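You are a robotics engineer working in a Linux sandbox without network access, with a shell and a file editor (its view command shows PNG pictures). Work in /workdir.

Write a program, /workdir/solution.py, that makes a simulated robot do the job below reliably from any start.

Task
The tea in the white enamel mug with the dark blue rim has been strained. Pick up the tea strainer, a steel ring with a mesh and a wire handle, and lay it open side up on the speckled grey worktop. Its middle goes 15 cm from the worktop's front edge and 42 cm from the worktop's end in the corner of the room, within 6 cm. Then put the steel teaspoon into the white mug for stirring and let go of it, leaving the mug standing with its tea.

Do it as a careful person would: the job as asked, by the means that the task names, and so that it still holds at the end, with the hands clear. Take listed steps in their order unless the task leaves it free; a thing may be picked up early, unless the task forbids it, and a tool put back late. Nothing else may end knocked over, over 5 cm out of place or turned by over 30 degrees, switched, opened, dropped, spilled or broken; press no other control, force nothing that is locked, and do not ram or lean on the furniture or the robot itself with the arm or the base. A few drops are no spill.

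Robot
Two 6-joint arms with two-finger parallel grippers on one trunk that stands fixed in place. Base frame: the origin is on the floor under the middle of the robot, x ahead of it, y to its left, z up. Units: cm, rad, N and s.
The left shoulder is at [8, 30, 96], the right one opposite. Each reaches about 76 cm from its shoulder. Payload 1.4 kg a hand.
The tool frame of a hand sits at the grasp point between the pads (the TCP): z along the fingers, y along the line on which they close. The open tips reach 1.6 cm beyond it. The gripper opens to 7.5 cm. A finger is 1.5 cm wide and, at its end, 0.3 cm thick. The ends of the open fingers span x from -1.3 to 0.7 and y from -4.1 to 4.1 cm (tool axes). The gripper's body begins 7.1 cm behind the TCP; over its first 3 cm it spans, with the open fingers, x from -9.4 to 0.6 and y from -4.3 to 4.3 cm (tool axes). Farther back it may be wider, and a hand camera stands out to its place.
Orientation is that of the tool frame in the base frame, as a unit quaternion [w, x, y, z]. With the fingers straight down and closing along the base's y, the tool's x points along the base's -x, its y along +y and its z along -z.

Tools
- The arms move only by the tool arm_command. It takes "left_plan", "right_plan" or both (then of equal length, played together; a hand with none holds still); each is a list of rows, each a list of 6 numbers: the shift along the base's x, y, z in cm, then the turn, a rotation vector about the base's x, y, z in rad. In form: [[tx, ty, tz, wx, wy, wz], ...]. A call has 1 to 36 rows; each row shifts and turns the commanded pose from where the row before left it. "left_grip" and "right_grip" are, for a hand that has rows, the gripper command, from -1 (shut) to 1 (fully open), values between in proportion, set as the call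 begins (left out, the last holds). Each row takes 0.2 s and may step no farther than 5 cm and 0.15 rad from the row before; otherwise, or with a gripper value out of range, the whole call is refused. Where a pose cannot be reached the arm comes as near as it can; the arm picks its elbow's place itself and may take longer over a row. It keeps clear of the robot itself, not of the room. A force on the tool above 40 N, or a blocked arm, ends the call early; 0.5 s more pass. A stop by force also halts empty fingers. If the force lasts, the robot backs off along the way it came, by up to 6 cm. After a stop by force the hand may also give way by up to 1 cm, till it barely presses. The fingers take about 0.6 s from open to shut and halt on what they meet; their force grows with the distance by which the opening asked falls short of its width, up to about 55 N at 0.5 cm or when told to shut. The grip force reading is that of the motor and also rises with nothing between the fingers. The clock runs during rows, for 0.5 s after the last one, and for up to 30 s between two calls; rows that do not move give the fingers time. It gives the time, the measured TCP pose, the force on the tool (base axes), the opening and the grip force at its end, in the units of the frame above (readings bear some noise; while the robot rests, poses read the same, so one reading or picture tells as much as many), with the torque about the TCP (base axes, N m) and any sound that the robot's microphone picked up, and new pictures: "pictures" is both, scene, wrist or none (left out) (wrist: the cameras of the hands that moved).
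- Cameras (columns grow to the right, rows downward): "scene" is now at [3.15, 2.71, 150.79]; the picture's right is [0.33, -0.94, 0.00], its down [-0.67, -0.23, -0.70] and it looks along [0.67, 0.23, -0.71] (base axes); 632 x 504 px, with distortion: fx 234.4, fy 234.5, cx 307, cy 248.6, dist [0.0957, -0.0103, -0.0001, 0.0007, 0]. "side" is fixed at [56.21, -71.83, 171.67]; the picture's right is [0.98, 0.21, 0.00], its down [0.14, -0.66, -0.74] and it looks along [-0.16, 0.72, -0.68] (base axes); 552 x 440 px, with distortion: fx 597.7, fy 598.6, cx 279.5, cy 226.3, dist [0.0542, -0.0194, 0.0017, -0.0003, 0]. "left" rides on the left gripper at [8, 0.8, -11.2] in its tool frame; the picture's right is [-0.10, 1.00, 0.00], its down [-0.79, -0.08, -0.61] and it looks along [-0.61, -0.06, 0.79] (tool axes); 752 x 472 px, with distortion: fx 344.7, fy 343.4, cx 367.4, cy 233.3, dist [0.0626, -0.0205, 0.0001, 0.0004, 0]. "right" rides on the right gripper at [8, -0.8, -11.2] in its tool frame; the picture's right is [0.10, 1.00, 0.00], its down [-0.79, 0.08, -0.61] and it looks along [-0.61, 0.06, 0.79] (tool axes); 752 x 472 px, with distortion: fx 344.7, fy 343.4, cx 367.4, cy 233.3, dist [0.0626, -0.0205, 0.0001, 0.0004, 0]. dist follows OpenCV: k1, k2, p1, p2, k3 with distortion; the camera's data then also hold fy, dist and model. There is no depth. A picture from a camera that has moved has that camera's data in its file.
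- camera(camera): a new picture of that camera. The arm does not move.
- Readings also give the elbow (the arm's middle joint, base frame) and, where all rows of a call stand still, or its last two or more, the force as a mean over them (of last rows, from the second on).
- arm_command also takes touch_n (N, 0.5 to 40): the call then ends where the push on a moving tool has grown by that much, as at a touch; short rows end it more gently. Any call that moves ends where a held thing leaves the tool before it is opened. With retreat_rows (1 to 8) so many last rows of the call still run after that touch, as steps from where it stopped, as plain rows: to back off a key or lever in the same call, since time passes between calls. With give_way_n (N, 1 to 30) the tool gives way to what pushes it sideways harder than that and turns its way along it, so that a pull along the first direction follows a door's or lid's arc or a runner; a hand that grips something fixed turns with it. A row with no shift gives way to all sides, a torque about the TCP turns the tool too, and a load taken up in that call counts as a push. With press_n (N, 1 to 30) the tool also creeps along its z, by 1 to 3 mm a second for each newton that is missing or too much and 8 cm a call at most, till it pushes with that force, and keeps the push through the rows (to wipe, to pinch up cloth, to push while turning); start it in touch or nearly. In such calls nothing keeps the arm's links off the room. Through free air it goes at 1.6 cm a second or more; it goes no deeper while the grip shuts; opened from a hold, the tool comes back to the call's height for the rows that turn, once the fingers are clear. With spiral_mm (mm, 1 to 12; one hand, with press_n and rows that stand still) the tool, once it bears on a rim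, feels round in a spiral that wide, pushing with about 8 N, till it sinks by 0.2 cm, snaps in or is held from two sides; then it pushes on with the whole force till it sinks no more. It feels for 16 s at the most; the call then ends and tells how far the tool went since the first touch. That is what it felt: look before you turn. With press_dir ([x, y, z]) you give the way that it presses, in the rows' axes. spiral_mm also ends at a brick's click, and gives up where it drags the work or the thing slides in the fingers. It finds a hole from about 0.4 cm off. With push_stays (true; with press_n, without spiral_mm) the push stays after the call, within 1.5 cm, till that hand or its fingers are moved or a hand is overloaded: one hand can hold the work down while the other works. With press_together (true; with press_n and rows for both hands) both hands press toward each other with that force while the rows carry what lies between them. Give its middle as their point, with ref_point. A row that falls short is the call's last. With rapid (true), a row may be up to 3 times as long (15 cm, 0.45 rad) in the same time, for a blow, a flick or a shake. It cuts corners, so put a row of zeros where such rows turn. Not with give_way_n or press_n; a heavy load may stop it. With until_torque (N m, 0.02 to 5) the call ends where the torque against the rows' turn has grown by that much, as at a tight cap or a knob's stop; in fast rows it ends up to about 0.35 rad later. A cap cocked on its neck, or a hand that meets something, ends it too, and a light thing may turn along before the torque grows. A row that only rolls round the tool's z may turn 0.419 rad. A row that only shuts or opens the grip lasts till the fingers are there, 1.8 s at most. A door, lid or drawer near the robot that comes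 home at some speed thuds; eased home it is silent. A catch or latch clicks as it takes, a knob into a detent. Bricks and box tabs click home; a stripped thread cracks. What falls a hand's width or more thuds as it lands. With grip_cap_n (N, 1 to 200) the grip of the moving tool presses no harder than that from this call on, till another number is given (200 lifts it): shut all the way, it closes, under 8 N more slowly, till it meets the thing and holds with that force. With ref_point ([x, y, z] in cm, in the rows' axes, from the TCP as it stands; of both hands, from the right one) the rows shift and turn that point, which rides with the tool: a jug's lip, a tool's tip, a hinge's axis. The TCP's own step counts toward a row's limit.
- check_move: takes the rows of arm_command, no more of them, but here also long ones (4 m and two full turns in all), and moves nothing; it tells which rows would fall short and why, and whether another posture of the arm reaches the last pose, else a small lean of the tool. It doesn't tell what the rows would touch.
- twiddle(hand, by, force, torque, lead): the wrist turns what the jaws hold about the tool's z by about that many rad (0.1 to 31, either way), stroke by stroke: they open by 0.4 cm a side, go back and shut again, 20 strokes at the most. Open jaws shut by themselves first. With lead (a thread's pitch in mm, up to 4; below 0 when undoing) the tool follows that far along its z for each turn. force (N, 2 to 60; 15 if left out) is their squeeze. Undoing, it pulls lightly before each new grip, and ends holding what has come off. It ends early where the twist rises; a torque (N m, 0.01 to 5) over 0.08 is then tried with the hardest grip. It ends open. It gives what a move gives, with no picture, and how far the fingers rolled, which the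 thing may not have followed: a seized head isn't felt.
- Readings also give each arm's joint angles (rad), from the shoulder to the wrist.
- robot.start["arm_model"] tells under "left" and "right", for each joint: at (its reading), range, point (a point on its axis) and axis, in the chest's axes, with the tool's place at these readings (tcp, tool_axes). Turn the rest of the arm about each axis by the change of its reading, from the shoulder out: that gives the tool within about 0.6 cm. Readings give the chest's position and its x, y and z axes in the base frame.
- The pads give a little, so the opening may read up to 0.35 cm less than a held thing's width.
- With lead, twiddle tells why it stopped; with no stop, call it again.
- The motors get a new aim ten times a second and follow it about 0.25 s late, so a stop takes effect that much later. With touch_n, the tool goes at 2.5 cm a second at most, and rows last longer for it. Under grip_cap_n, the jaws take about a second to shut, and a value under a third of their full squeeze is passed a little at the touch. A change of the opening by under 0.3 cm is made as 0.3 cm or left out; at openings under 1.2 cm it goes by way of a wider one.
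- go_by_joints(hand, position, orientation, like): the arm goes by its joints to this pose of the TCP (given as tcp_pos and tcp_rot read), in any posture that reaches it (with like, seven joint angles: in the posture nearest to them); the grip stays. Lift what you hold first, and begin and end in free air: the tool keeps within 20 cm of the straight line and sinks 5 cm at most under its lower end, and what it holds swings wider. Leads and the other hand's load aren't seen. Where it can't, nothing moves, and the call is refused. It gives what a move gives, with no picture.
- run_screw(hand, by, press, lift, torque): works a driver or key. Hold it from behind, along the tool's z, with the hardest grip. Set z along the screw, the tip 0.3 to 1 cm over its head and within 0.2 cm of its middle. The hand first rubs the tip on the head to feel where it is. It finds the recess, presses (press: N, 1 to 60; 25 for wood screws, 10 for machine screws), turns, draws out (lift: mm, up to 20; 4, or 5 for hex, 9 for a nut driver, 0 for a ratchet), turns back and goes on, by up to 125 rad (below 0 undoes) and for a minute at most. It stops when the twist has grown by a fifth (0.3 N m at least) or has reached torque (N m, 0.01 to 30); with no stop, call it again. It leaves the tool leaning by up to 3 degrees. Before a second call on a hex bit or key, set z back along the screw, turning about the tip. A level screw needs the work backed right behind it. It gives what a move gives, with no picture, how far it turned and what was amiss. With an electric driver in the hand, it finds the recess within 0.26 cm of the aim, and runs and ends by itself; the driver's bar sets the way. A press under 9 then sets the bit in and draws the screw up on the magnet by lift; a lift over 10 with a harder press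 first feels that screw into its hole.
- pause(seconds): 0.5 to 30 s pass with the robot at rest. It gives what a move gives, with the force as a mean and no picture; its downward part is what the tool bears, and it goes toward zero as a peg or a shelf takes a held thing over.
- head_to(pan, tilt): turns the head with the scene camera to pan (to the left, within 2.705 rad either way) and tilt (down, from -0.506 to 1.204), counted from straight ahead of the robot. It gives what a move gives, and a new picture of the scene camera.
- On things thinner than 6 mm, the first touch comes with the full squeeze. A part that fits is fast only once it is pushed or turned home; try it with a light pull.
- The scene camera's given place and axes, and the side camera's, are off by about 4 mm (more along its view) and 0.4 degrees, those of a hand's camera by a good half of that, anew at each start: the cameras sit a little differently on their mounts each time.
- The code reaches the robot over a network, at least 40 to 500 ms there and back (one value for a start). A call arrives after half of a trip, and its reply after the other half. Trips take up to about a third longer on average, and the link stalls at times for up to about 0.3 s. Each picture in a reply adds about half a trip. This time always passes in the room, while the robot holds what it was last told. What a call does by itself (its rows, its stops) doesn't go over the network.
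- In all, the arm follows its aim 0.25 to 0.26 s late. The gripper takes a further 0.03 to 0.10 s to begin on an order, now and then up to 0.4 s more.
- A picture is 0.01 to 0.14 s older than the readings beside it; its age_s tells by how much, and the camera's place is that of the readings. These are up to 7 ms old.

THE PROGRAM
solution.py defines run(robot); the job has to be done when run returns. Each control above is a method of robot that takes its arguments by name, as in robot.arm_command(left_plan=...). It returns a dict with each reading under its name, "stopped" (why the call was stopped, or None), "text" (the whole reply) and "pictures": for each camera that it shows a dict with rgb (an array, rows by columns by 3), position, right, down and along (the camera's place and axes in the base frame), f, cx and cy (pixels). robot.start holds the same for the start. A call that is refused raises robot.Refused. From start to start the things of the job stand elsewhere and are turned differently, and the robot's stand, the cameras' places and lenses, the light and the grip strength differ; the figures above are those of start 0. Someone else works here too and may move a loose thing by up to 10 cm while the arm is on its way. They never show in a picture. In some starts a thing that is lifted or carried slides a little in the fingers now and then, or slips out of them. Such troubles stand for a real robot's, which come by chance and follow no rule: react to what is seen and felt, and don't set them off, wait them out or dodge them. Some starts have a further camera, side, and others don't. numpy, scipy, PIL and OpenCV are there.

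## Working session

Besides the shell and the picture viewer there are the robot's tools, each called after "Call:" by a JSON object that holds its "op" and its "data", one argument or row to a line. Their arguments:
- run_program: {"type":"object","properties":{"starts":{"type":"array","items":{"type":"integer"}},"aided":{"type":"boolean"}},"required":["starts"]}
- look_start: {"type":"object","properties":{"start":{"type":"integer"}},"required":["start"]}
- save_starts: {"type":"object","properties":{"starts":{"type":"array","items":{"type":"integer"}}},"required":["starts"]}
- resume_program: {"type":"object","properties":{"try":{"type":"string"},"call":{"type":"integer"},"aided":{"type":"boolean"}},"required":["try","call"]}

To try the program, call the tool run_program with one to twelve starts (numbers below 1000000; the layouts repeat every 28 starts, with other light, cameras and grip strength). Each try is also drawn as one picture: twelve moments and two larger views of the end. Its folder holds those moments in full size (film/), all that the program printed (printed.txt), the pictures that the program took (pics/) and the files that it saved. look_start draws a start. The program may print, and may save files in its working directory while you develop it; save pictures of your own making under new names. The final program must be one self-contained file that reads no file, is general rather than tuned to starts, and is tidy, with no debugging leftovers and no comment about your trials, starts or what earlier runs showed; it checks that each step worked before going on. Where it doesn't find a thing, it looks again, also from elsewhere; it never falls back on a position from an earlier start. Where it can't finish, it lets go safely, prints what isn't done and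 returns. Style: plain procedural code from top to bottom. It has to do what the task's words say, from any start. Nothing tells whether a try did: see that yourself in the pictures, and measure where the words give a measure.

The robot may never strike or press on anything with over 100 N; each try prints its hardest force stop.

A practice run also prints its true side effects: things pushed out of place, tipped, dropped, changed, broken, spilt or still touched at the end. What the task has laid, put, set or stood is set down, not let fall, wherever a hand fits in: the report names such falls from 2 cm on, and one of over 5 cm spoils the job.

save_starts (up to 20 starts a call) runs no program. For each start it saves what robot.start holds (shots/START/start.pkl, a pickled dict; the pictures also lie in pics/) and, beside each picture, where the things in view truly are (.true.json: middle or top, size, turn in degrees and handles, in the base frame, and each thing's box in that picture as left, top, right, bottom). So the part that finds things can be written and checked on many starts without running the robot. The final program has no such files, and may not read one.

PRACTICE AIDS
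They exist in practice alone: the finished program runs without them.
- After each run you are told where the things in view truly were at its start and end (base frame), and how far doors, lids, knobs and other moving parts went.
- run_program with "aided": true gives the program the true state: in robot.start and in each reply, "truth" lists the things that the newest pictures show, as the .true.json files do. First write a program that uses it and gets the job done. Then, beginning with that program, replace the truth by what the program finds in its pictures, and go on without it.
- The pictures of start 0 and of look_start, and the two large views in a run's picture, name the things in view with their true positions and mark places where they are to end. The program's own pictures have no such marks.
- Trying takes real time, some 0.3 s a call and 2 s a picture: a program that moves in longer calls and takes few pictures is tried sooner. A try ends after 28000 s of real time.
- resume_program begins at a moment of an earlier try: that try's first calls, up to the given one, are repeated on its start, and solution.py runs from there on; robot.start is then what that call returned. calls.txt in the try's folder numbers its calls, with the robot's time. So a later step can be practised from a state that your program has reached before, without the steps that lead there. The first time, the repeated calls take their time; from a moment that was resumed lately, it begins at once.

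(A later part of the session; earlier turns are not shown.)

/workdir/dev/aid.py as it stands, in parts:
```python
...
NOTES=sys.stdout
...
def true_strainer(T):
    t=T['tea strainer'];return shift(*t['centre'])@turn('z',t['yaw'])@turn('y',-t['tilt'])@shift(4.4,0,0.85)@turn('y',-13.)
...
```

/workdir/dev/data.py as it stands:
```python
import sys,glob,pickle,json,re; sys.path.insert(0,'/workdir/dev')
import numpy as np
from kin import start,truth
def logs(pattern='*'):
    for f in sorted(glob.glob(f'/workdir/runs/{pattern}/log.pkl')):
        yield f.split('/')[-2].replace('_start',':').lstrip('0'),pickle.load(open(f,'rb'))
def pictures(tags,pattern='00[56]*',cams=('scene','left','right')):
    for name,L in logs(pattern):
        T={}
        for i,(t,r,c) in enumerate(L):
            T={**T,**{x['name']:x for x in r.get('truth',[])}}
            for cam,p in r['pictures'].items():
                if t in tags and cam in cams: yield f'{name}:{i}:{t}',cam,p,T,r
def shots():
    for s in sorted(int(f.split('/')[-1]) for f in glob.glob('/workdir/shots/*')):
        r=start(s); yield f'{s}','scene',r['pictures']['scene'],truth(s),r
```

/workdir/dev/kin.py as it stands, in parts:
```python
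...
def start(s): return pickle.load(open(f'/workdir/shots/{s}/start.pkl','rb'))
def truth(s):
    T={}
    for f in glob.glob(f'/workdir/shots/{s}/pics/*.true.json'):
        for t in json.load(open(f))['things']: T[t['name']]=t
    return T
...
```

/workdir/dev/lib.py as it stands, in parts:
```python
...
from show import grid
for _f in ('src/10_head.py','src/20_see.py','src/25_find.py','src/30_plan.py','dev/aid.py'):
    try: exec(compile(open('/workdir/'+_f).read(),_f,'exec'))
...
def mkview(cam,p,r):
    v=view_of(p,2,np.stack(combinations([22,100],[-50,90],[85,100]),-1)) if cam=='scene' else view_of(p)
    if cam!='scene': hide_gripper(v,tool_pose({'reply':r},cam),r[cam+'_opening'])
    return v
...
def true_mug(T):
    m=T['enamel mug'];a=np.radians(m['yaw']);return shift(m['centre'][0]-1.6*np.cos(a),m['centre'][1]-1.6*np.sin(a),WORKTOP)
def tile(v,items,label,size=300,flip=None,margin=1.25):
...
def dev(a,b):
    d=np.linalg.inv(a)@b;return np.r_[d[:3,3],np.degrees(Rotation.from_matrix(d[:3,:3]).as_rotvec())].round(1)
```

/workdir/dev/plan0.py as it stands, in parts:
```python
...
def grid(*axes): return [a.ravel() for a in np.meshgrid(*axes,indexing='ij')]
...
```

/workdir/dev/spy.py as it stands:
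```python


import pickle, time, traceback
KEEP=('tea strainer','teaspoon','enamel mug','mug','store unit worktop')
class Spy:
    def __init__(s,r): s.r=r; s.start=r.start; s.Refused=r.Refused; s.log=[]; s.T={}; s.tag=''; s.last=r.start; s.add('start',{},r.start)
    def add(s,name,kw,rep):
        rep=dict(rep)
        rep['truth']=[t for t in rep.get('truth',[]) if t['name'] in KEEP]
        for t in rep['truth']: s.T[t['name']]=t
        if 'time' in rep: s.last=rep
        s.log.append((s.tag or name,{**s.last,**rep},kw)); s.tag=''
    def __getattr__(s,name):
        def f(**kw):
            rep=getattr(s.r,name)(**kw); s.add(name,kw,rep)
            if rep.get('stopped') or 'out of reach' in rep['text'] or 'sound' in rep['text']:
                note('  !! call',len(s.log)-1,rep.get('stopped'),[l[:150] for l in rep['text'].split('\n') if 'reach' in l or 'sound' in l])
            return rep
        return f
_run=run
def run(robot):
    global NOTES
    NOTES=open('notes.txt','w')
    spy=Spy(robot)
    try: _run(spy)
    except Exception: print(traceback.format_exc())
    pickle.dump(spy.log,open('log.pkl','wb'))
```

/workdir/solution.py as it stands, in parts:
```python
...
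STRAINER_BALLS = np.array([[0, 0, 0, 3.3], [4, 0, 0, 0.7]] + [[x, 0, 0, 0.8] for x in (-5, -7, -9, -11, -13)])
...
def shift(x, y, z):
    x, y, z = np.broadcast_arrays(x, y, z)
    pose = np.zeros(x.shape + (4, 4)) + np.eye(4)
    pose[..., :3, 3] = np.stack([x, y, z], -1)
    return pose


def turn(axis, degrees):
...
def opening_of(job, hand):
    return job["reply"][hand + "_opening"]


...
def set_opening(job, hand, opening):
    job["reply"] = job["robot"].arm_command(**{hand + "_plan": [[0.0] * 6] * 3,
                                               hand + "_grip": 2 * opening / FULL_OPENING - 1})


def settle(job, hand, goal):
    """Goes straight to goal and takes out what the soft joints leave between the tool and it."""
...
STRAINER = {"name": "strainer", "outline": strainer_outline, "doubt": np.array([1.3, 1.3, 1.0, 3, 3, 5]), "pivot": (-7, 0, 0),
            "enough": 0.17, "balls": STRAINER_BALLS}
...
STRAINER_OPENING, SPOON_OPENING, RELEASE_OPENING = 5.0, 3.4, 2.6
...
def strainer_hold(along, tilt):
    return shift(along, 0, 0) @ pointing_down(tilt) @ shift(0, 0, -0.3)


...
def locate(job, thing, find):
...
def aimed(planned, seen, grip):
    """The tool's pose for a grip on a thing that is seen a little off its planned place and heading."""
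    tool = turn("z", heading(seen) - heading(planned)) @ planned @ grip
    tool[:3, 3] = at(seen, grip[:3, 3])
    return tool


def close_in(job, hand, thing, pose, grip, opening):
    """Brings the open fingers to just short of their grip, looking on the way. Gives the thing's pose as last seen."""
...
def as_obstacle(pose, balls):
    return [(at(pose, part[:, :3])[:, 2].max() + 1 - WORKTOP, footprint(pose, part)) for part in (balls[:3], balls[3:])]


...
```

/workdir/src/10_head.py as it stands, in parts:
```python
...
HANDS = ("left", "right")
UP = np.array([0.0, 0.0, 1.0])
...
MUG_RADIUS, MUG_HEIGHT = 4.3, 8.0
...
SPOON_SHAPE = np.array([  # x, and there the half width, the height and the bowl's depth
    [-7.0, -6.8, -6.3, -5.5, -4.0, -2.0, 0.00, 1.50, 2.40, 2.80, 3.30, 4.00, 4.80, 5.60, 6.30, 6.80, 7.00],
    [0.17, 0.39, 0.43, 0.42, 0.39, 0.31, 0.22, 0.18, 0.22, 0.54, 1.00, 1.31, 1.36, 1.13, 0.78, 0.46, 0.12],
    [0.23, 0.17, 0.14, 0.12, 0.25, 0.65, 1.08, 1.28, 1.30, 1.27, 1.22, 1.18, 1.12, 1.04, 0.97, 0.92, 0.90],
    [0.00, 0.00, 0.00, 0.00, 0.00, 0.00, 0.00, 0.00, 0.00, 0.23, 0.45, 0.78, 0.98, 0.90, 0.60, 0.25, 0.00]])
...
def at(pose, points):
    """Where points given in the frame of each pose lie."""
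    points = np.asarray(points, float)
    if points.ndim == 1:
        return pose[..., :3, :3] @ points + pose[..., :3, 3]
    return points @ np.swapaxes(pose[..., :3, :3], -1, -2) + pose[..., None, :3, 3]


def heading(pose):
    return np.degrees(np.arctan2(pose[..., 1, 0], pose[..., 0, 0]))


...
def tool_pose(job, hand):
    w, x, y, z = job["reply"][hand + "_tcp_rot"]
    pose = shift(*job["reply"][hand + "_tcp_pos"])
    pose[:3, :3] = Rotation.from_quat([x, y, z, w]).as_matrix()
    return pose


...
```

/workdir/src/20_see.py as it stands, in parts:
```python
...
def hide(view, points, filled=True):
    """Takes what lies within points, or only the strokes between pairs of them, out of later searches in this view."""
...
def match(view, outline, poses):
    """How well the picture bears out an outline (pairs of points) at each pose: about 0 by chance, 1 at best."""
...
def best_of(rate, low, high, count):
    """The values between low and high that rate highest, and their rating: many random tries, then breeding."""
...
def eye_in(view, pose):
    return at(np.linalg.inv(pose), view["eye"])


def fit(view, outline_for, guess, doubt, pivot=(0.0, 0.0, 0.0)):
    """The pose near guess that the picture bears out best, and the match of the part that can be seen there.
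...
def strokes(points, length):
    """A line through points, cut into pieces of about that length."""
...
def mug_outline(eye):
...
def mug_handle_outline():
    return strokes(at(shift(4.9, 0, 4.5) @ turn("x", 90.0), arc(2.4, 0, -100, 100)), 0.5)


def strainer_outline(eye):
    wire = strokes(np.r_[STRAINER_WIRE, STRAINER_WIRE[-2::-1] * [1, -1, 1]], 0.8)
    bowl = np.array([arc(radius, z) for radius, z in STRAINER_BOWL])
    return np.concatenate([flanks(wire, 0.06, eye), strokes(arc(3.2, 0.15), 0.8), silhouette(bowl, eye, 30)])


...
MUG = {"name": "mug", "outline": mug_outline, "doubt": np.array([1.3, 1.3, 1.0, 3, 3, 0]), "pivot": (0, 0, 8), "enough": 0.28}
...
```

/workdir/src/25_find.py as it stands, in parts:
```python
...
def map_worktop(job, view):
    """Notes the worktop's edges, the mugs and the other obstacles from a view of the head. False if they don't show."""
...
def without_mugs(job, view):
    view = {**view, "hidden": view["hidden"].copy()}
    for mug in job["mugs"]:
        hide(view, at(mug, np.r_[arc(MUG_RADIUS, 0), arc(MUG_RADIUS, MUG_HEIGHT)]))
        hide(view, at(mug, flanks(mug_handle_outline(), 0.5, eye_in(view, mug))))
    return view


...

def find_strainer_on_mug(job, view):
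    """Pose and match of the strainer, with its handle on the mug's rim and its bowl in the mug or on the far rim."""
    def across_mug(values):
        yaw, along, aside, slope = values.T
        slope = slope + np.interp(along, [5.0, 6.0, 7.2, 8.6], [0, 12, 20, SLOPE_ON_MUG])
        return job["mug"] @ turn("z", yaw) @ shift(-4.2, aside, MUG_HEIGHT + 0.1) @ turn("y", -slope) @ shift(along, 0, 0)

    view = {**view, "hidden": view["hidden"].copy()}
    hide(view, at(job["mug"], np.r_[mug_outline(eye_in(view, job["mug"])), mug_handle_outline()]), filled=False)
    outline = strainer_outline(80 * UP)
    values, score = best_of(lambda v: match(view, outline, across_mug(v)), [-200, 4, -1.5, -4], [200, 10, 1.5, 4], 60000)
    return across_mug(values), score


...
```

```bash
cd /workdir && cat > dev/exp_roll.py <<'E'

def lay_strainer(job):
    import sys
    global NOTES
    job["laid"], job["loose"] = None, []
    strainer = locate(job, STRAINER, find_strainer)
    hand='left'
    G=lambda r: shift(-11.4,0,0)@turn('x',float(r))@strainer_hold(0,42.)
    job["loose"] = as_obstacle(strainer, STRAINER_BALLS)
    seen = close_in(job, hand, STRAINER, strainer, G(14), STRAINER_OPENING)
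    R=job['robot']
    for cap,rolls in ((7,(14,21,28)),(15,(21,28)),(200,(14,21,28))):
        for r in rolls:
            settle(job, hand, aimed(strainer, seen, G(r)))
            o=[]
            for k in range(3):
                job['reply']=R.arm_command(left_plan=[[0.]*6]*(10 if k==0 else 30),left_grip=-1,grip_cap_n=cap)
                o.append(opening_of(job,hand))
            print(cap,r,o,job['reply']['left_grip_force'],R.T['tea strainer']['tilt'])
            set_opening(job,hand,5)
            if o[-1]<1: return
def stand_spoon(job): pass
E
cat src/*.py dev/aid.py dev/exp_roll.py dev/spy.py > solution.py
```

```text
(no output)
```

Call:
{"op": "run_program", "data": {
  "starts": [14,22,24,9],
  "aided": true
}}

```text
start 14: the program ran to its end; ended at 93 s after 30 calls; force stops 0; side effects: strainer tipped; picture: runs/011_start14/film.png
truly, at the start (base frame, cm): tea strainer middle [58.1, 5.8, 100.7], turned -90.0 degrees; store unit worktop top [83.4, -8.0, 91.0], turned -90.0 degrees; teaspoon middle [58.9, -16.2, 91.7], turned 142.0 degrees; enamel mug middle [58.4, 4.0, 95.0], turned -80.0 degrees; mug middle [64.4, 34.7, 95.7], turned -90.0 degrees; folded cleaning cloth middle [68.0, -30.0, 91.3], its own corners [[59.9, -21.8, 91.1], [59.8, -22.5, 91.3], [60.3, -22.4, 91.4], [60.6, -22.1, 91.6]], 26% lying open; marker pen middle [65.0, -50.0, 91.9], turned -20.0 degrees; top store unit drawer middle [77.2, 35.7, 77.9], slid to 0.0 (shut 0.0, open 47.5); kettle switch middle [80.3, 38.3, 94.8], turned to 0.0 degrees (shut 0.0, open 14.0); labelled sachet middle [83.0, -27.0, 91.4]; batch card middle [66.0, -65.0, 91.0], its own corners [[61.8, -58.9, 91.0], [62.7, -71.6, 91.0], [70.2, -71.1, 91.0], [69.3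, -58.4, 91.0]], 100% lying open; left store unit cupboard drawer middle [77.2, -10.4, 77.9], slid to 0.0 (shut 0.0, open 47.5); labelled sachet middle [83.0, -40.0, 91.4]
truly, at the end (base frame, cm): tea strainer middle [57.8, 6.8, 100.9], turned -98.0 degrees; store unit worktop top [83.4, -8.0, 91.0], turned -90.0 degrees; teaspoon middle [58.9, -16.2, 91.7], turned 142.0 degrees; enamel mug middle [58.3, 4.0, 95.0], turned -80.0 degrees
truly, parts that move: top store unit drawer slides from 0 (shut) to 475 (open) mm: 0 at the start, 0 to 0 on the way, 0 at the end; kettle switch turns from 0 (shut) to 14 (open) degrees: 0 at the start, 0 to 0 on the way, 0 at the end; left store unit cupboard drawer slides from 0 (shut) to 475 (open) mm: 0 at the start, 0 to 0 on the way, 0 at the end; kettle lid turns from 0 (shut) to 82 (open) degrees: -0 at the start, -0 to -0 on the way, -0 at the end
7 14 [1.78, 1.78, 1.78] 6.6 8
7 21 [1.72, 1.72, 1.72] 7.3 8
7 28 [0.25, 0.25, 0.25] 17.0 61

start 22: the program ran to its end; ended at 197 s after 62 calls; force stops 0; side effects: none; picture: runs/011_start22/film.png
truly, at the start (base frame, cm): tea strainer middle [58.6, 5.8, 100.7], turned -90.0 degrees; store unit worktop top [83.4, -8.0, 91.0], turned -90.0 degrees; teaspoon middle [54.8, -11.8, 91.7], turned 92.0 degrees; enamel mug middle [58.9, 4.0, 95.0], turned -80.0 degrees; mug middle [65.0, 34.7, 95.7], turned -90.0 degrees; folded cleaning cloth middle [68.0, -30.0, 91.3], its own corners [[59.9, -21.8, 91.1], [59.8, -22.5, 91.3], [60.3, -22.4, 91.4], [60.6, -22.1, 91.6]], 26% lying open; marker pen middle [65.0, -50.0, 91.9], turned -20.0 degrees; top store unit drawer middle [77.2, 35.7, 77.9], slid to 0.0 (shut 0.0, open 47.5); kettle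 switch middle [80.3, 38.3, 94.8], turned to 0.0 degrees (shut 0.0, open 14.0); labelled sachet middle [83.0, -27.0, 91.4]; batch card middle [66.0, -65.0, 91.0], its own corners [[61.8, -58.9, 91.0], [62.7, -71.6, 91.0], [70.2, -71.1, 91.0], [69.3, -58.4, 91.0]], 100% lying open; left store unit cupboard drawer middle [77.2, -10.4, 77.9], slid to 0.0 (shut 0.0, open 47.5); labelled sachet middle [83.0, -40.0, 91.4]
truly, at the end (base frame, cm): tea strainer middle [58.2, 10.1, 99.1], turned -83.0 degrees; store unit worktop top [83.4, -8.0, 91.0], turned -90.0 degrees; teaspoon middle [54.8, -11.8, 91.7], turned 92.0 degrees; enamel mug middle [59.1, 4.0, 95.0], turned -79.0 degrees
truly, parts that move: top store unit drawer slides from 0 (shut) to 475 (open) mm: 0 at the start, 0 to 0 on the way, 0 at the end; kettle switch turns from 0 (shut) to 14 (open) degrees: 0 at the start, 0 to 0 on the way, 0 at the end; left store unit cupboard drawer slides from 0 (shut) to 475 (open) mm: 0 at the start, 0 to 0 on the way, 0 at the end
7 14 [1.78, 1.78, 1.78] 8.7 8
7 21 [1.7, 1.7, 1.7] 7.5 9
7 28 [1.59, 1.59, 1.59] 9.6 10
15 21 [1.7, 1.7, 1.7] 9.7 9
15 28 [1.63, 1.63, 1.63] 11.5 9
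200 14 [1.7, 1.66, 1.66] 54.2 9
200 21 [1.66, 1.66, 1.66] 54.7 9
200 28 [0.18, 0.18, 0.18] 54.3 61

start 24: the program ran to its end; ended at 189 s after 57 calls; force stops 0; side effects: strainer tipped; strainer on the floor; strainer was dropped, not set down; tea strainer was let fall 84 cm into its place; picture: runs/011_start24/film.png
truly, at the start (base frame, cm): tea strainer middle [58.7, 5.8, 100.7], turned -90.0 degrees; store unit worktop top [83.4, -8.0, 91.0], turned -90.0 degrees; teaspoon middle [61.4, -14.1, 91.7], turned 180.0 degrees; enamel mug middle [59.0, 4.0, 95.0], turned -80.0 degrees; mug middle [65.0, 34.7, 95.7], turned -90.0 degrees; folded cleaning cloth middle [68.0, -30.0, 91.3], its own corners [[59.9, -21.8, 91.1], [59.8, -22.5, 91.3], [60.3, -22.4, 91.4], [60.6, -22.1, 91.6]], 26% lying open; marker pen middle [65.0, -50.0, 91.9], turned -20.0 degrees; top store unit drawer middle [77.2, 35.7, 77.9], slid to 0.0 (shut 0.0, open 47.5); kettle switch middle [80.3, 38.3, 94.8], turned to 0.0 degrees (shut 0.0, open 14.0); labelled sachet middle [83.0, -27.0, 91.4]; left store unit cupboard drawer middle [77.2, -10.4, 77.9], slid to 0.0 (shut 0.0, open 47.5); batch card middle [66.0, -65.0, 91.0], its own corners [[61.8, -58.9, 91.0], [62.7, -71.6, 91.0], [70.2, -71.1, 91.0], [69.3, -58.4, 91.0]], 100% lying open; labelled sachet middle [83.0, -40.0, 91.4]
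truly, at the end (base frame, cm): tea strainer middle [25.9, 14.1, 0.3], turned 157.0 degrees; store unit worktop top [83.4, -8.0, 91.0], turned -90.0 degrees; teaspoon middle [61.4, -14.1, 91.7], turned 180.0 degrees; enamel mug middle [58.9, 4.0, 95.0], turned -80.0 degrees
truly, parts that move: top store unit drawer slides from 0 (shut) to 475 (open) mm: 0 at the start, 0 to 0 on the way, 0 at the end; kettle switch turns from 0 (shut) to 14 (open) degrees: 0 at the start, 0 to 0 on the way, 0 at the end; left store unit cupboard drawer slides from 0 (shut) to 475 (open) mm: 0 at the start, 0 to 0 on the way, 0 at the end; kettle lid turns from 0 (shut) to 82 (open) degrees: -0 at the start, -0 to -0 on the way, -0 at the end
7 14 [1.77, 1.77, 1.77] 6.1 8
7 21 [1.7, 1.7, 1.7] 5.8 8
7 28 [1.6, 1.6, 1.6] 9.6 8
15 21 [1.67, 1.67, 1.67] 11.7 8
15 28 [1.6, 1.6, 1.6] 10.1 8
200 14 [1.67, 1.67, 1.67] 50.7 8
200 21 [0.2, 0.2, 0.2] 51.1 63

start 9: the program ran to its end; ended at 199 s after 59 calls; force stops 0; side effects: none; picture: runs/011_start9/film.png
truly, at the start (base frame, cm): tea strainer middle [53.0, 10.8, 100.7], turned -90.0 degrees; store unit worktop top [78.4, -3.0, 91.0], turned -90.0 degrees; teaspoon middle [63.4, -4.9, 91.7], turned -15.0 degrees; enamel mug middle [53.3, 9.0, 95.0], turned -80.0 degrees; mug middle [59.3, 39.7, 95.7], turned -90.0 degrees; folded cleaning cloth middle [63.0, -25.0, 91.3], its own corners [[54.9, -16.8, 91.1], [54.8, -17.5, 91.3], [55.3, -17.4, 91.4], [55.6, -17.1, 91.6]], 26% lying open; marker pen middle [60.0, -45.0, 91.9], turned -20.0 degrees; top store unit drawer middle [72.2, 40.7, 77.9], slid to 0.0 (shut 0.0, open 47.5); batch card middle [61.0, -60.0, 91.0], its own corners [[56.8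, -53.9, 91.0], [57.7, -66.6, 91.0], [65.2, -66.1, 91.0], [64.3, -53.4, 91.0]], 100% lying open; kettle switch middle [75.3, 43.3, 94.8], turned to 0.0 degrees (shut 0.0, open 14.0); labelled sachet middle [78.0, -35.0, 91.4]; right store unit cupboard drawer middle [72.2, -49.1, 77.9], slid to 0.0 (shut 0.0, open 47.5); labelled sachet middle [78.0, -22.0, 91.4]; left store unit cupboard drawer middle [72.2, -5.4, 77.9], slid to 0.0 (shut 0.0, open 47.5); second store unit drawer middle [72.2, 40.7, 63.5], slid to 0.0 (shut 0.0, open 47.5)
truly, at the end (base frame, cm): tea strainer middle [53.0, 10.9, 100.7], turned -90.0 degrees; store unit worktop top [78.4, -3.0, 91.0], turned -90.0 degrees; teaspoon middle [63.4, -4.9, 91.7], turned -15.0 degrees; enamel mug middle [53.2, 9.0, 95.0], turned -80.0 degrees; mug middle [59.3, 39.7, 95.7], turned -90.0 degrees; marker pen middle [60.0, -45.0, 91.9], turned -20.0 degrees
truly, parts that move: top store unit drawer slides from 0 (shut) to 475 (open) mm: 0 at the start, 0 to 0 on the way, 0 at the end; kettle switch turns from 0 (shut) to 14 (open) degrees: 0 at the start, 0 to 0 on the way, 0 at the end; right store unit cupboard drawer slides from 0 (shut) to 475 (open) mm: 0 at the start, 0 to 0 on the way, 0 at the end; left store unit cupboard drawer slides from 0 (shut) to 475 (open) mm: 0 at the start, 0 to 0 on the way, 0 at the end; second store unit drawer slides from 0 (shut) to 475 (open) mm: 0 at the start, 0 to 0 on the way, 0 at the end; kettle lid turns from 0 (shut) to 82 (open) degrees: -0 at the start, -0 to -0 on the way, -0 at the end
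7 14 [1.76, 1.76, 1.76] 9.4 8
7 21 [1.74, 1.74, 1.74] 8.4 8
7 28 [1.72, 1.72, 1.72] 6.2 8
15 21 [1.74, 1.74, 1.74] 13.4 8
15 28 [1.69, 1.69, 1.69] 10.3 8
200 14 [1.69, 1.69, 1.69] 52.0 8
200 21 [1.67, 1.67, 1.67] 52.0 8
200 28 [1.63, 1.61, 1.61] 52.2 8
```

```bash
cd /workdir/dev && cat > t10.py <<'E'
import lib,io
from lib import *
lib.NOTES=io.StringIO()
ims=[];seen=set()
for name,cam,p,T,r in pictures(['survey'],'0[01][0189]*'):
    key=name.split(':')[1]
    if key in seen: continue
    seen.add(key)
    v=mkview(cam,p,r);job={'ruled out':[],'laid':None};map_worktop(job,v)
    P,sc=find_strainer_on_mug(job,v);S=true_strainer(T)
    print(name,'%.2f'%sc,dev(S,P),round(heading(S)))
    ims.append(tile(v,[(strainer_outline(80*UP),P,(0,255,0))],name,300,margin=1.6))
grid(ims,6,'/workdir/v/a.png',1)
print([round(truth(s)['tea strainer']['yaw']) for s in range(28)])
print([int('side' in start(s)['pictures']) for s in list(range(28))+list(range(900,920))])
E
python3 t10.py
```

```text
8:1:4:survey 0.17 [ 0.2  0.5  0.8 -1.3 -4.  -3.1] -90
9:4:4:survey 0.10 [ 0.1 -0.3 -0.4  9.5  2.6 26.6] -90
10:0:4:survey 0.12 [-0.1 -1.   0.8  2.3 -3.3  5.6] -90
10:13:4:survey 0.18 [-0.3  0.4  0.5 -0.5 -1.8 -1.3] -90
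10:14:4:survey 0.12 [ 0.8  0.3 -0.4  0.8  0.8  2.1] -90
10:16:4:survey 0.16 [-0.   0.2  0.1  1.  -0.3  2.6] -90
10:17:4:survey 0.16 [ 0.2  0.1  0.5 -1.3 -2.4 -3.3] -90
10:2:4:survey 0.09 [ 0.  -0.1 -0.3  0.5  2.1  1.4] -90
10:23:4:survey 0.20 [-1.2  0.7  0.7 -0.3 -1.5 -0.7] -90
10:24:4:survey 0.13 [-0.3  1.2  0.2  0.9  0.3  2.4] -90
10:26:4:survey 0.17 [-0.7  1.5  0.3  1.2  0.4  3.2] -90
10:3:4:survey 0.18 [ 0.2  0.2  0.2  0.6 -1.5  1.5] -90
10:5:4:survey 0.15 [ 0.2 -0.1  0.4 -2.6 -1.7 -6.6] -90
11:22:4:survey 0.18 [-0.1  0.6  0.5 -0.4 -2.6 -1. ] -90
11:9:4:survey 0.13 [ 0.4 -0.1  0.3 -0.6 -2.2 -1.5] -90
[-90, -90, -90, -90, -90, -90, -90, -90, -90, -90, -90, -90, -90, -90, -90, -90, -90, -90, -90, -90, -90, -90, -90, -90, -90, -90, -90, -90]
[1, 1, 1, 1, 1, 1, 1, 1, 1, 1, 1, 1, 1, 1, 1, 1, 1, 1, 1, 1, 1, 1, 1, 1, 1, 1, 1, 1, 1, 1, 1, 1, 1, 1, 1, 1, 1, 1, 1, 1, 1, 1, 1, 1, 1, 1, 1, 1]
```

View /workdir/v/a.png

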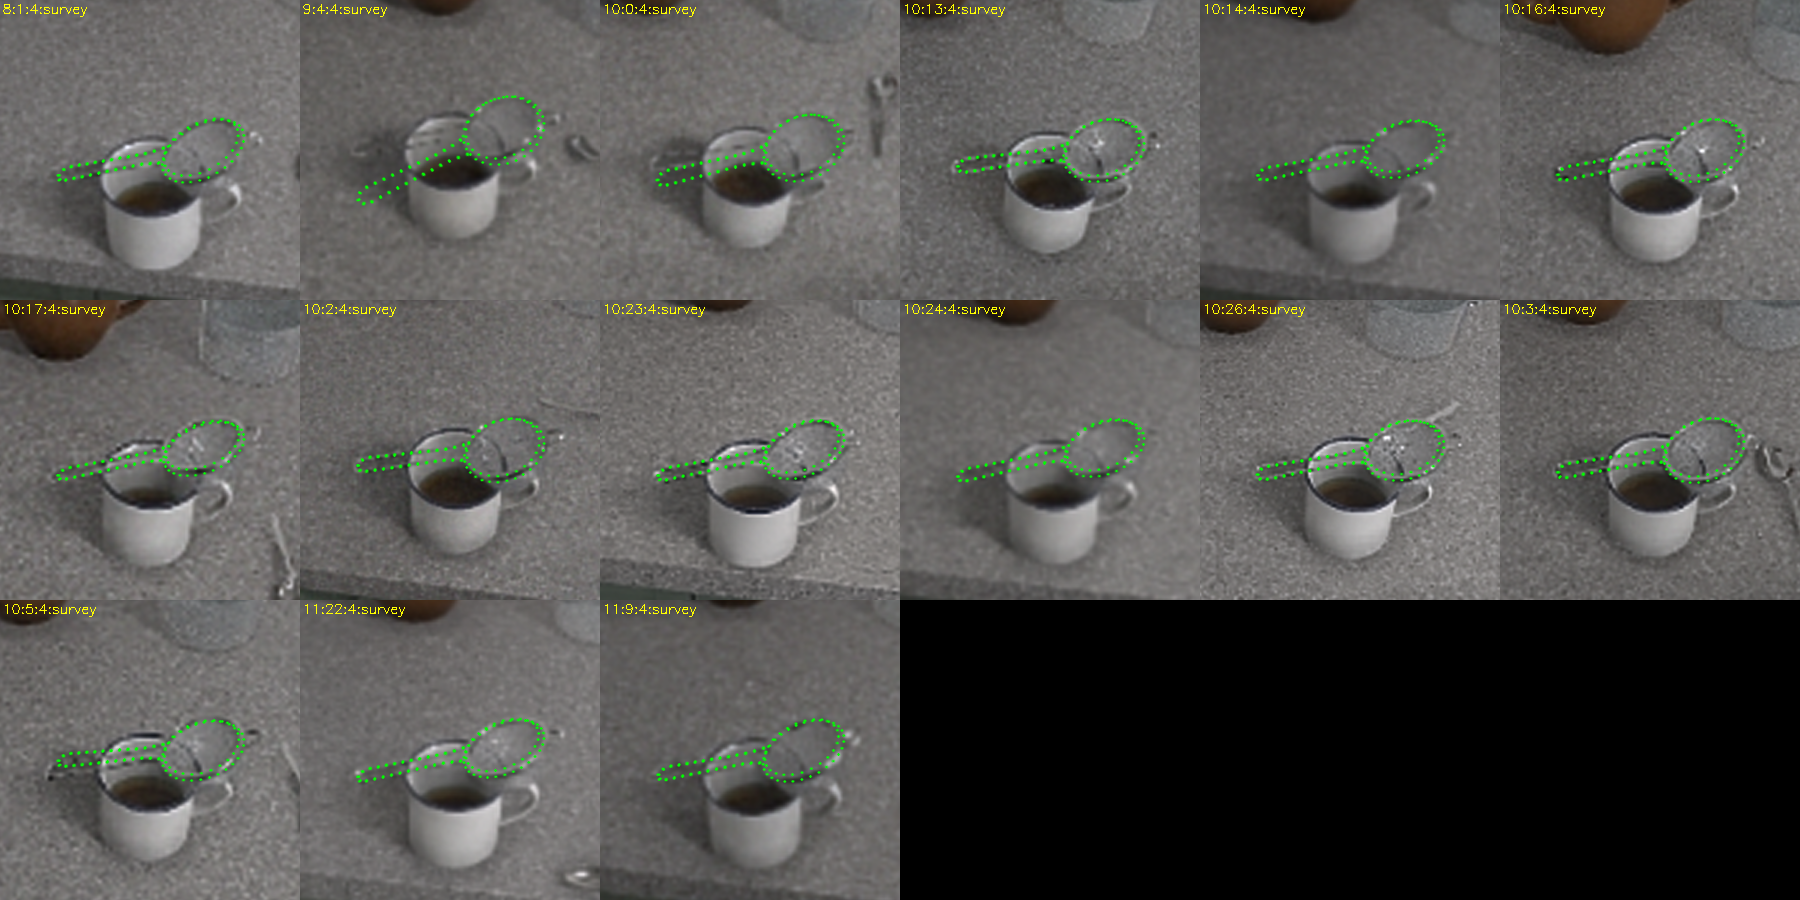

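```bash
cd /workdir && sed -n 30,50p runs/010_start4/notes.txt | cut -c1-150; for s in 1 0.55 0.3; do echo share $s; grep -h "see spoon $s " runs/010_*/notes.txt | awk '{printf "%s ",$5}' | tr ' ' '\n' | sort -n | tr '\n' ' '; echo; done; grep -h "tip over seen" runs/010_*/notes.txt | grep -v worktop | awk '{printf "%s,%s ",$4,$5}'; echo; grep -h -B3 -A1 '!!' runs/010_start{3,23,26}/notes.txt | cut -c1-200
```

```text
spoon plan [right -3.3 0 40 0 0 0.03 1.67]
  look -3 0 3 -15 hid 0 steep 37.45 cost 2.24
  see spoon 1 score 0.4 moved [2 -1.5 1.8 0.1 -6.8 -8.7]
  see spoon 0.55 score 0.43 moved [-0.2 0.2 0.3 -0.5 -1.3 0.3]
  touch [0.35 0.41 0.05 -0 0.06] [2.3 2.1 3.5 5 7.3 8.3] lag 1.85
  tip over seen [-0.02 -0.01 0.3] over worktop 1.93
  see spoon 0.3 score 0.44 moved [-0.4 0.4 -0.1 -0.2 1.1 0.8]
  tip over seen [0.36 -0.36 0.34]
  48 shut open 0.62 Fz 5.4 true [55.6 -7.8 91.8] 50 1 off [-1.3 -0.8 -1.9]
  49 lifted open 0.62 Fz -1.8 true [55.2 -8 93.8] 50 1 off [-1.3 -0.7 -2.2]
  look -3 -6 0 30 hid 0 steep 58.14 cost 3.23
  see mug 1 score 0.39 moved [-1 2.1 3.2 4.2 5.8 -0.2]
  mug offset [1.79 1.44 1.6] dip cost 1.6
  51 looked open 0.62 Fz -2.7 true [44 -1.7 106.1] -48 53 off [1.4 -1.1 0]
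  54 over open 0.62 Fz -4.9 true [48.2 8 106.8] -6 81 off [1.8 -1.3 0.7]
  55 in open 0.62 Fz 2.1 true [49.9 8.8 97.9] -3 83 off [1.7 -0.7 0.8]
  57 free open 2.64 Fz -3.4 true [48.2 9.4 96.7] -19 54 off [4.8 -2.3 -3.6]
  look -3 -3 3 0 hid 0 steep 59.47 cost 1.51
mugs 0.35 0.25
share 1
0.17 0.21 0.24 0.25 0.26 0.28 0.29 0.3 0.3 0.3 0.31 0.32 0.32 0.33 0.33 0.34 0.34 0.34 0.34 0.35 0.35 0.35 0.35 0.35 0.36 0.36 0.37 0.37 0.37 0.37 0.37 0.38 0.38 0.38 0.39 0.39 0.39 0.4 0.4 0.41 
share 0.55
0.02 0.03 0.05 0.19 0.2 0.22 0.25 0.28 0.29 0.29 0.3 0.3 0.31 0.31 0.33 0.34 0.35 0.36 0.37 0.38 0.39 0.39 0.39 0.4 0.4 0.4 0.41 0.41 0.41 0.41 0.42 0.42 0.43 0.43 0.43 0.44 0.44 0.46 0.47 
share 0.3
0.01 0.18 0.21 0.22 0.22 0.22 0.24 0.25 0.25 0.25 0.26 0.27 0.28 0.28 0.29 0.3 0.3 0.31 0.32 0.33 0.33 0.34 0.34 0.34 0.35 0.35 0.36 0.36 0.39 0.42 0.43 0.43 0.44 0.44 0.44 0.51 
[-0.12,0.29 [-0.16,0 [-0.19,0.05 [-0.47,-0.37 [0.29,-0.33 [-0.12,-0.24 [0.22,-0.44 [-0.48,-0.34 [-0.22,-0.59 [0.12,-0.32 [-0.25,-0.27 [0.21,0.04 [0.53,0.19 [-0.46,-0.13 [-0.38,-0.11 [0.8,0.13 [0.93,-0.09 [0.34,0.38 [0.46,0.77 [-0.36,-0.07 [0.42,-0.09 [0.39,0.15 [0.17,-0.27 [-0.05,-0.07 [-0.12,-0.18 [-0.38,0.16 [0.14,0.25 [0.35,0.22 [1.21,-0.15 [0.09,-0.01 [0.36,-0.36 [-1.2,-0.16 [0.02,-0.05 [0.25,0.03 [0.24,-0.07 
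  16 over open 1.68 Fz 3.7 true [47.8 19.2 96.6] 0 8 off [0.2 0.6 -1.3]
  touch [0.09 0.17 0.15 0.17 0.15 0.15] [1.3 2.5 3.4 2.9 4.1 5.9 7.5] lag 1.96
  23 down open 1.68 Fz 7.5 true [49.2 18.8 93.6] 0 4 off [0.3 0.6 -1.2]
  !! call 24 None [left hand out of reach, approached as far as the arm can: row 1 (row 1: the arm can't take that pose from this posture; short by 0.0 cm and 0.07 rad)]
  25 laid open 5 Fz -3.1 true [49 18.7 93.4] 0 3 off [1.2 0.2 -4.8]
--
  62 shut open 0.52 Fz 5.2 true [49.3 -16 91.7] 21 13 off [-2.8 -0.7 -1.1]
  63 lifted open 0.68 Fz -3.5 true [48.4 -16.3 93.1] 19 21 off [-3.1 -0.5 -2.1]
  look 0 -6 0 15 hid 0 steep 66.52 cost 2.59
  !! call 64 stopped in row 1 (right hand): the held thing left the tool; the commanded pose is now the measured one []
SETBACK 64 the right arm stopped: stopped in row 1 (right hand): the held thing left the tool; the commanded pose is now the measured one
--
  16 over open 1.68 Fz 0.5 true [69.8 21.3 94.4] -5 14 off [1.2 0.1 -2.1]
  touch [0.12 0.11 0.15 0.14 0.13 0.08] [2.3 3.4 1.7 2.6 1.6 3.8 4.4] lag 2.37
  23 down open 1.68 Fz 4.4 true [71 21.1 93.6] -4 11 off [1.2 0.1 -1.8]
  !! call 24 None [left hand out of reach, approached as far as the arm can: row 1 (row 1: the arm can't take that pose from this posture; short by 0.0 cm and 0.07 rad)]
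  25 laid open 4.99 Fz -3.8 true [71 20.5 93.4] -4 3 off [2.7 -0.9 -4.5]
--
  79 shut open 0.7 Fz 3.6 true [49 -15.8 91.7] 152 14 off [1.2 -0 -0.3]
  80 lifted open 0.7 Fz -2.9 true [48.7 -15.9 94.6] 151 13 off [1.2 0 -0.4]
  look -3 -3 12 0 hid 1 steep 56.65 cost 12.88
  !! call 81 stopped in row 3 (right hand): the held thing left the tool; the commanded pose is now the measured one []
SETBACK 81 the right arm stopped: stopped in row 3 (right hand): the held thing left the tool; the commanded pose is now the measured one
--
  102 shut open 0.13 Fz 3.6 true [50.8 -15.3 92.1] 157 85 off [0.1 0.3 -0]
  103 lifted open 0.13 Fz 1.9 true [50.7 -15.4 95.3] 157 84 off [0.2 0.5 0]
  look -18 0 0 -15 hid 0.28 steep 18.73 cost 11.37
  !! call 104 stopped in row 12 (right hand): the held thing left the tool; the commanded pose is now the measured one []
SETBACK 104 the right arm stopped: stopped in row 12 (right hand): the held thing left the tool; the commanded pose is now the measured one
--
  see spoon 0.3 score 0.44 moved [0.3 -0.3 -0 -0.4 -2.5 -1.3]
  tip over seen [0.14 0.25 0.61]
  155 shut open 0.55 Fz 4.6 true [49.6 -15 91.7] 8 13 off [-1.7 -0.5 -0.7]
  !! call 156 stopped in row 6 (right hand): the held thing left the tool; the commanded pose is now the measured one []
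SETBACK 156 the right arm stopped: stopped in row 6 (right hand): the held thing left the tool; the commanded pose is now the measured one
```

```bash
cd /workdir/dev && cat > t11.py <<'E'
from lib import *
for name,L in logs(sys.argv[1]):
    out=[]
    for h in HANDS:
        aim=tool_pose({'reply':L[0][1]},h);E=[]
        for i,(t,r,c) in enumerate(L):
            if h+'_plan' in c:
                for row in c[h+'_plan']:
                    aim[:3,3]+=row[:3];aim[:3,:3]=Rotation.from_rotvec(row[3:]).as_matrix()@aim[:3,:3]
                P=tool_pose({'reply':r},h)
                if r['stopped']: aim=P.copy()
                E.append(np.r_[P[:3,3]-aim[:3,3],np.degrees(Rotation.from_matrix(P[:3,:3]@aim[:3,:3].T).magnitude())].round(1))
                if 'reach' in r['text']: out.append(f'[{i} {E[-1]}]')
        out.append(f'{h} {E[0]} {E[-1]}')
    print(name,*out)
E
python3 t11.py '010*'; grep -n "along\|for " exp_grip.py | head
```

```text
10:0 left [-0.1  0.1  0.1  0.5] [0.3 0.3 0.1 0.5] right [0.1 0.1 0.1 0.7] [-0.1  0.1  0.1  0.5]
10:13 left [ 0.1 -0.1  0.2  0.4] [ 0.3 -0.   0.2  0.9] right [0.  0.  0.  0.6] [ 0.3 -0.3  0.1  0.8]
10:14 left [-0.  -0.1 -0.3  0.6] [0.2 0.3 0.2 0.6] right [ 0.1 -0.1 -0.2  0.4] [ 0.3 -0.   0.1  0.7]
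10:16 left [ 0.  -0.1  0.1  0.5] [0.3 0.3 0.2 0.5] right [-0.   0.   0.1  0.6] [0.2 0.1 0.2 0.5]
10:17 left [ 0.1  0.2 -0.1  0.6] [0.2 0.2 0.2 0.8] right [ 0.1  0.  -0.2  0.7] [ 0.1  0.  -0.2  0.7]
10:2 left [-0.1 -0.  -0.2  0.7] [-0.1 -0.1  0.1  0.3] right [ 0.   0.  -0.1  0.7] [ 0.2 -0.1  0.1  0.4]
10:23 [24 [1.2 0.1 2.5 4.1]] left [-0.2 -0.1 -0.4  0.2] [ 0.2 -0.2  0.1  4.2] right [ 0.2 -0.1 -0.1  0.6] [ 0.2 -0.3  0.3  0.9]
10:24 left [ 0.1  0.2 -0.2  0.5] [0.1 0.2 0.1 0.5] right [-0.1 -0.2 -0.4  0.5] [-0.1 -0.2 -0.4  0.5]
10:26 left [ 0.3  0.  -0.1  0.7] [0.3 0.  0.3 0.6] right [ 0.1 -0.1 -0.4  0.7] [0.  0.1 0.2 0.6]
10:3 [24 [ 1.4 -0.3  2.1  4.4]] left [ 0.  -0.1  0.1  0.2] [0.3 0.  0.1 4.5] right [0.  0.  0.1 0.6] [0.1 0.1 0.3 0.5]
10:4 left [-0.  -0.  -0.2  0.5] [0.2 0.1 0.1 0.5] right [ 0.1  0.  -0.3  0.6] [ 0.5 -0.   0.1  0.5]
10:5 left [ 0.2  0.1 -0.4  0.5] [ 0.2 -0.   0.2  0.6] right [-0.1 -0.2 -0.1  0.6] [ 0.4 -0.2  0.1  0.8]
5:    for hand in HANDS:
12:    for _ in range(3000):
16:        along=rs.choice([-4.4,-3.3,-2.2,-1.]);tilt=rs.choice([0,15,30,40,50]);skew=rs.choice([0,0,-12,12,-24,24]);how=rs.choice(['plain','cap5','cap15']);relief=rs.choice([0,.7])
18:        grip=spoon_grip(along,0,tilt,skew);hold=spoon_grip(along,0,tilt);hand='right'
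39:            note('TRIAL',how,relief,along,tilt,skew,*tip,o1,o2,opening_of(job,hand),T['teaspoon']['tilt'],T['teaspoon']['centre'][2],sc)
```

```bash
cd /workdir && grep -h -A1 touch runs/010_*/notes.txt | grep -B1 -E "down|put" | grep -v "^--" | paste - - | sed 's/ \+/ /g; s/open.*true//' | cut -c1-170; grep -h -A1 touch runs/010_*/notes.txt | grep -B1 -E "tip" | grep touch | cut -c1-120 | awk 'NR%2==0'
```

```text
 touch [0.26 0.19 0.2 0.38 0.29 0.03] [1.4 2.3 1.5 3.6 2.2 4.4 6.5] lag 1.44	 22 down  [48 19.2 93.9] -30 7 off [0.9 0 -0.2]
 touch [0.44 0.39 0.1 0.02 0.03] [2.1 2.2 2.2 2.3 7.4 9.5] lag 1.47	 21 down  [46.8 19.6 94.2] -47 5 off [-0 -0.2 -0.1]
 touch [0.38 0.22 0.13 0.1 0.12 0.16] [1 2.3 1.6 1.7 0.7 1.7 2.7] lag 0.95	 22 down  [69 17.9 93.9] -3 19 off [1 0.4 0.4]
 touch [0.37 0.49 0.12 0.01 0.03] [2.6 1.9 1.7 2.2 3.4 8.1] lag 1.21	 23 down  [48 19.5 93.9] 1 3 off [0.5 0.3 -0.3]
 touch [0.45 0.27 0.52 0.02 0.01 0.03] [0.5 1.5 1 2.1 3.7 7.6 9.6] lag 1.41	 22 down  [51.9 19.7 94.7] 2 1 off [0.1 0.1 1]
 touch [0.37 0.16 0.23 0.41 0.51 0.25] [1.6 1.9 2.3 1.6 0.7 0.6 2.5] lag 0.6	 54 put  [49.2 -10.4 91.8] -153 11 off [2 -0.7 0.9]
 touch [0.47 0.38 0.38 0.37 0.4 0.37] [1.8 1.7 0.9 2.2 1.5 1.7 1.9] lag 0.55	 233 put  [48.6 -8.2 91.8] -149 15 off [2.3 -1 1]
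 touch [0.12 0.11 0.15 0.14 0.13 0.08] [2.3 3.4 1.7 2.6 1.6 3.8 4.4] lag 2.37	 23 down  [71 21.1 93.6] -4 11 off [1.2 0.1 -1.8]
 touch [0.21 0.41 0.41 0.44 0.45 0.3] [1.4 0.8 0.8 1.8 1.6 0.8 2.3] lag 0.64	 23 down  [69.1 19.6 93.8] -5 18 off [0.5 0 0.8]
 touch [0.55 0.33 0.42 0.03 0.01 0.01] [3.3 1.4 0.4 2.7 2.6 5.5 6.1] lag 1.51	 23 down  [53.2 20.1 94.4] -44 2 off [0.6 -0 0.3]
 touch [0.52 0.69 0.29 0.43 0.51 0.4] [7.9 7.5 6.3 6.3 6 6.2 5.2] lag 3.99	 59 put  [50.4 -15.6 92.9] 167 92 off [0.7 0.1 -1.3]
 touch [0.06 0.04 0.04 0.02] [2.2 4 5 3.5 7.2] lag 1.27	 132 put  [49.3 -15.2 92] 10 60 off [-1.1 -1.6 0.1]
 touch [0.09 0.17 0.15 0.17 0.15 0.15] [1.3 2.5 3.4 2.9 4.1 5.9 7.5] lag 1.96	 23 down  [49.2 18.8 93.6] 0 4 off [0.3 0.6 -1.2]
 touch [0.09 0.09 0.11 0.07 0.1] [2.5 3.2 2.5 3.9 3.6 5.6] lag 2.02	 23 down  [52.4 20.3 93.7] 2 6 off [-0.4 0.4 -1.1]
 touch [0.41 0.42 0.45 0.01 0.04 0.01] [1.8 1.6 1.6 1.9 2.6 6.6 5.5] lag 1.48	 22 down  [51.9 23.2 94] -49 8 off [0.6 -0.2 -0.1]
 touch [0.38 0.41 0.17 0.2 0.25 0.08] [1.7 1.2 0.9 1.2 1.5 2.5 2.5] lag 1	 78 put  [46.2 -11.8 91.8] -178 6 off [1.7 -0.1 0.6]
  touch [0.26 0.22 0.34 0.29 0.02 0.03 0.03 0.01] [1.5 -0.3 2.8 1.4 4 3.9 4.1 2.1 6.8] lag 1.09
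  touch [0.57 0.19 0.05 0.03] [2.8 1.1 2.2 4.6 6.7] lag 0.9
  touch [0.05 0.06 0.01] [3.1 4 6.2 6.1] lag 1.49
  touch [0.75 0.08 0.04 0.02] [1.2 1 4.6 4.9 7] lag 1.38
  touch [0.44 0.45 0.21 0.19 0.01 0.04] [2.1 2.3 1.3 1.4 4.3 6.3 9.2] lag 1.68
  touch [0.23 0.03 0.02] [3.3 4 4.3 5.9] lag 1.62
  touch [0.01 0.03 0.01] [0.4 5.1 6.5 7.9] lag 2.16
  touch [0.27 0.43 0.48 0.05 -0.01 0.03] [1.6 2.2 1 2.2 6.6 7.1 7.7] lag 1.87
  touch [0.03 0.05 0.03] [10.4 9.7 11.8 11.3] lag 3.81
  touch [0.04 0.04 0.01] [2.1 5.7 5.8 9.2] lag 2.24
  touch [0.38 0.43 0.53 0.1 -0.01 0.04] [1.1 2.9 1.7 1.2 2.1 5.4 7.2] lag 2.04
  touch [0.43 0.43 0.47 0.3 0.04 0.01 0.01] [1.6 2 2.7 2.3 2 4.6 6.3 5.4] lag 2.08
  touch [0.21 0.02 0.02] [1.2 3.5 4.4 6.4] lag 0.71
  touch [0.33 0.44 0.36 0.04 0.01 0.04] [3.5 2.3 0.8 2.5 8.3 8.4 10.1] lag 1.86
  touch [0.49 0.4 0.42 0.05 0.03 0.02] [3 1.8 1.8 2.1 5.9 8.2 9.3] lag 1.68
  touch [0.35 0.41 0.05 -0 0.06] [2.3 2.1 3.5 5 7.3 8.3] lag 1.85
  touch [0.02 0.02 0.01] [5.9 7.9 8.6 9.7] lag 2.38
  touch [0.02 0.02 0.01] [7.6 8.9 7.9 9.9] lag 2.37
```

```bash
cd /workdir && python3 - <<'E'
import re
p='src/25_find.py';s=open(p).read()
s=s.replace('''def find_strainer_on_mug(job, view):
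''','''def without_mug_outline(job, view):
    view = {"light": view["light"], **{key: np.copy(view[key]) for key in ("hidden", "matrix", "eye", "zoom")}}
    hide(view, at(job["mug"], np.r_[mug_outline(eye_in(view, job["mug"])), mug_handle_outline()]), filled=False)
    return view


def spoon_in_mug(job, view):
    """The match of the spoon's handle, coming out of the tea and leaning on the mug's rim."""
    def leaning(values):
        side, askew, slope, spin, along = values.T
        return (job["mug"] @ turn("z", side) @ shift(-4.05, 0, MUG_HEIGHT + 0.1) @ turn("z", askew) @ turn("y", slope)
                @ turn("x", spin) @ shift(along, 0, -0.3))

    edge = SPOON_SHAPE[:3, :8].T
    view, outline = without_mug_outline(job, view), strokes(np.r_[edge[::-1] * [1, -1, 1], edge], 0.4)
    return best_of(lambda v: match(view, outline, leaning(v)), [-200, -30, 42, -200, 2.5], [200, 30, 70, 200, 5.5], 60000)[1]


def find_strainer_on_mug(job, view):
''')
s=s.replace('''    view = {**view, "hidden": view["hidden"].copy()}
    hide(view, at(job["mug"], np.r_[mug_outline(eye_in(view, job["mug"])), mug_handle_outline()]), filled=False)
    outline = strainer_outline(80 * UP)
    values, score''','''    view, outline = without_mug_outline(job, view), strainer_outline(80 * UP)
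    values, score''')
open(p,'w').write(s)
E
cd dev && cat > t12.py <<'E'
import lib,io
from lib import *
lib.NOTES=io.StringIO()
n=0
for name,cam,p,T,r in pictures(['done','wide'],'0[01][08]*',('left','right')):
    if 'wide' in name and r[cam+'_opening']>1: continue
    v=mkview(cam,p,r);m=true_mug(T)
    seen,sc=fit(v,mug_outline,m,MUG['doubt']*1.3,MUG['pivot'])
    if sc<0.28: continue
    print(name,'%.2f'%sc,'%.2f'%spoon_in_mug({'mug':seen},v),'%.2f'%find_strainer_on_mug({'mug':seen},v)[1])
E
python3 t12.py
```

```text
8:1:93:wide 0.45 0.30 0.06
8:1:105:done 0.42 0.48 0.06
10:0:72:wide 0.49 0.31 0.05
10:0:84:done 0.51 0.50 0.12
10:13:74:wide 0.35 0.25 0.08
10:13:86:done 0.38 0.34 0.07
10:16:52:wide 0.49 0.31 0.04
10:16:63:done 0.49 0.48 0.05
10:23:86:wide 0.51 0.30 0.04
10:23:98:done 0.48 0.39 0.06
10:26:182:wide 0.47 0.30 0.07
10:26:192:done 0.48 0.43 0.05
10:3:90:wide 0.48 0.29 0.05
10:3:102:done 0.47 0.46 0.07
10:4:51:wide 0.50 0.29 0.04
10:4:61:done 0.43 0.49 0.09
10:5:140:done 0.49 0.40 0.09
```

```bash
cd /workdir/dev && cat > t12.py <<'E'
import lib,io
from lib import *
lib.NOTES=io.StringIO()
ims=[];last={}
_m=lib.match
def m2(view,outline,poses):
    s=_m(view,outline,poses)
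    if s.max()>last.get('s',-9): last.update(s=s.max(),o=outline,p=poses[s.argmax()])
    return s
lib.match=m2
for name,cam,p,T,r in pictures(['done','wide'],'0[01][08]*',('left','right')):
    if 'wide' in name and r[cam+'_opening']>1: continue
    v=mkview(cam,p,r);m=true_mug(T)
    seen,sc=fit(v,mug_outline,m,MUG['doubt']*1.3,MUG['pivot'])
    if sc<0.28: continue
    last.clear();s=spoon_in_mug({'mug':seen},v)
    ims.append(tile(v,[(last['o'],last['p'],(0,0,255)),(mug_outline(eye_in(v,seen))[::6],seen,(0,255,0))],name+' %.2f'%s,300))
grid(ims,6,'/workdir/v/a.png',1)
E
python3 t12.py
```

```text
(no output)
```

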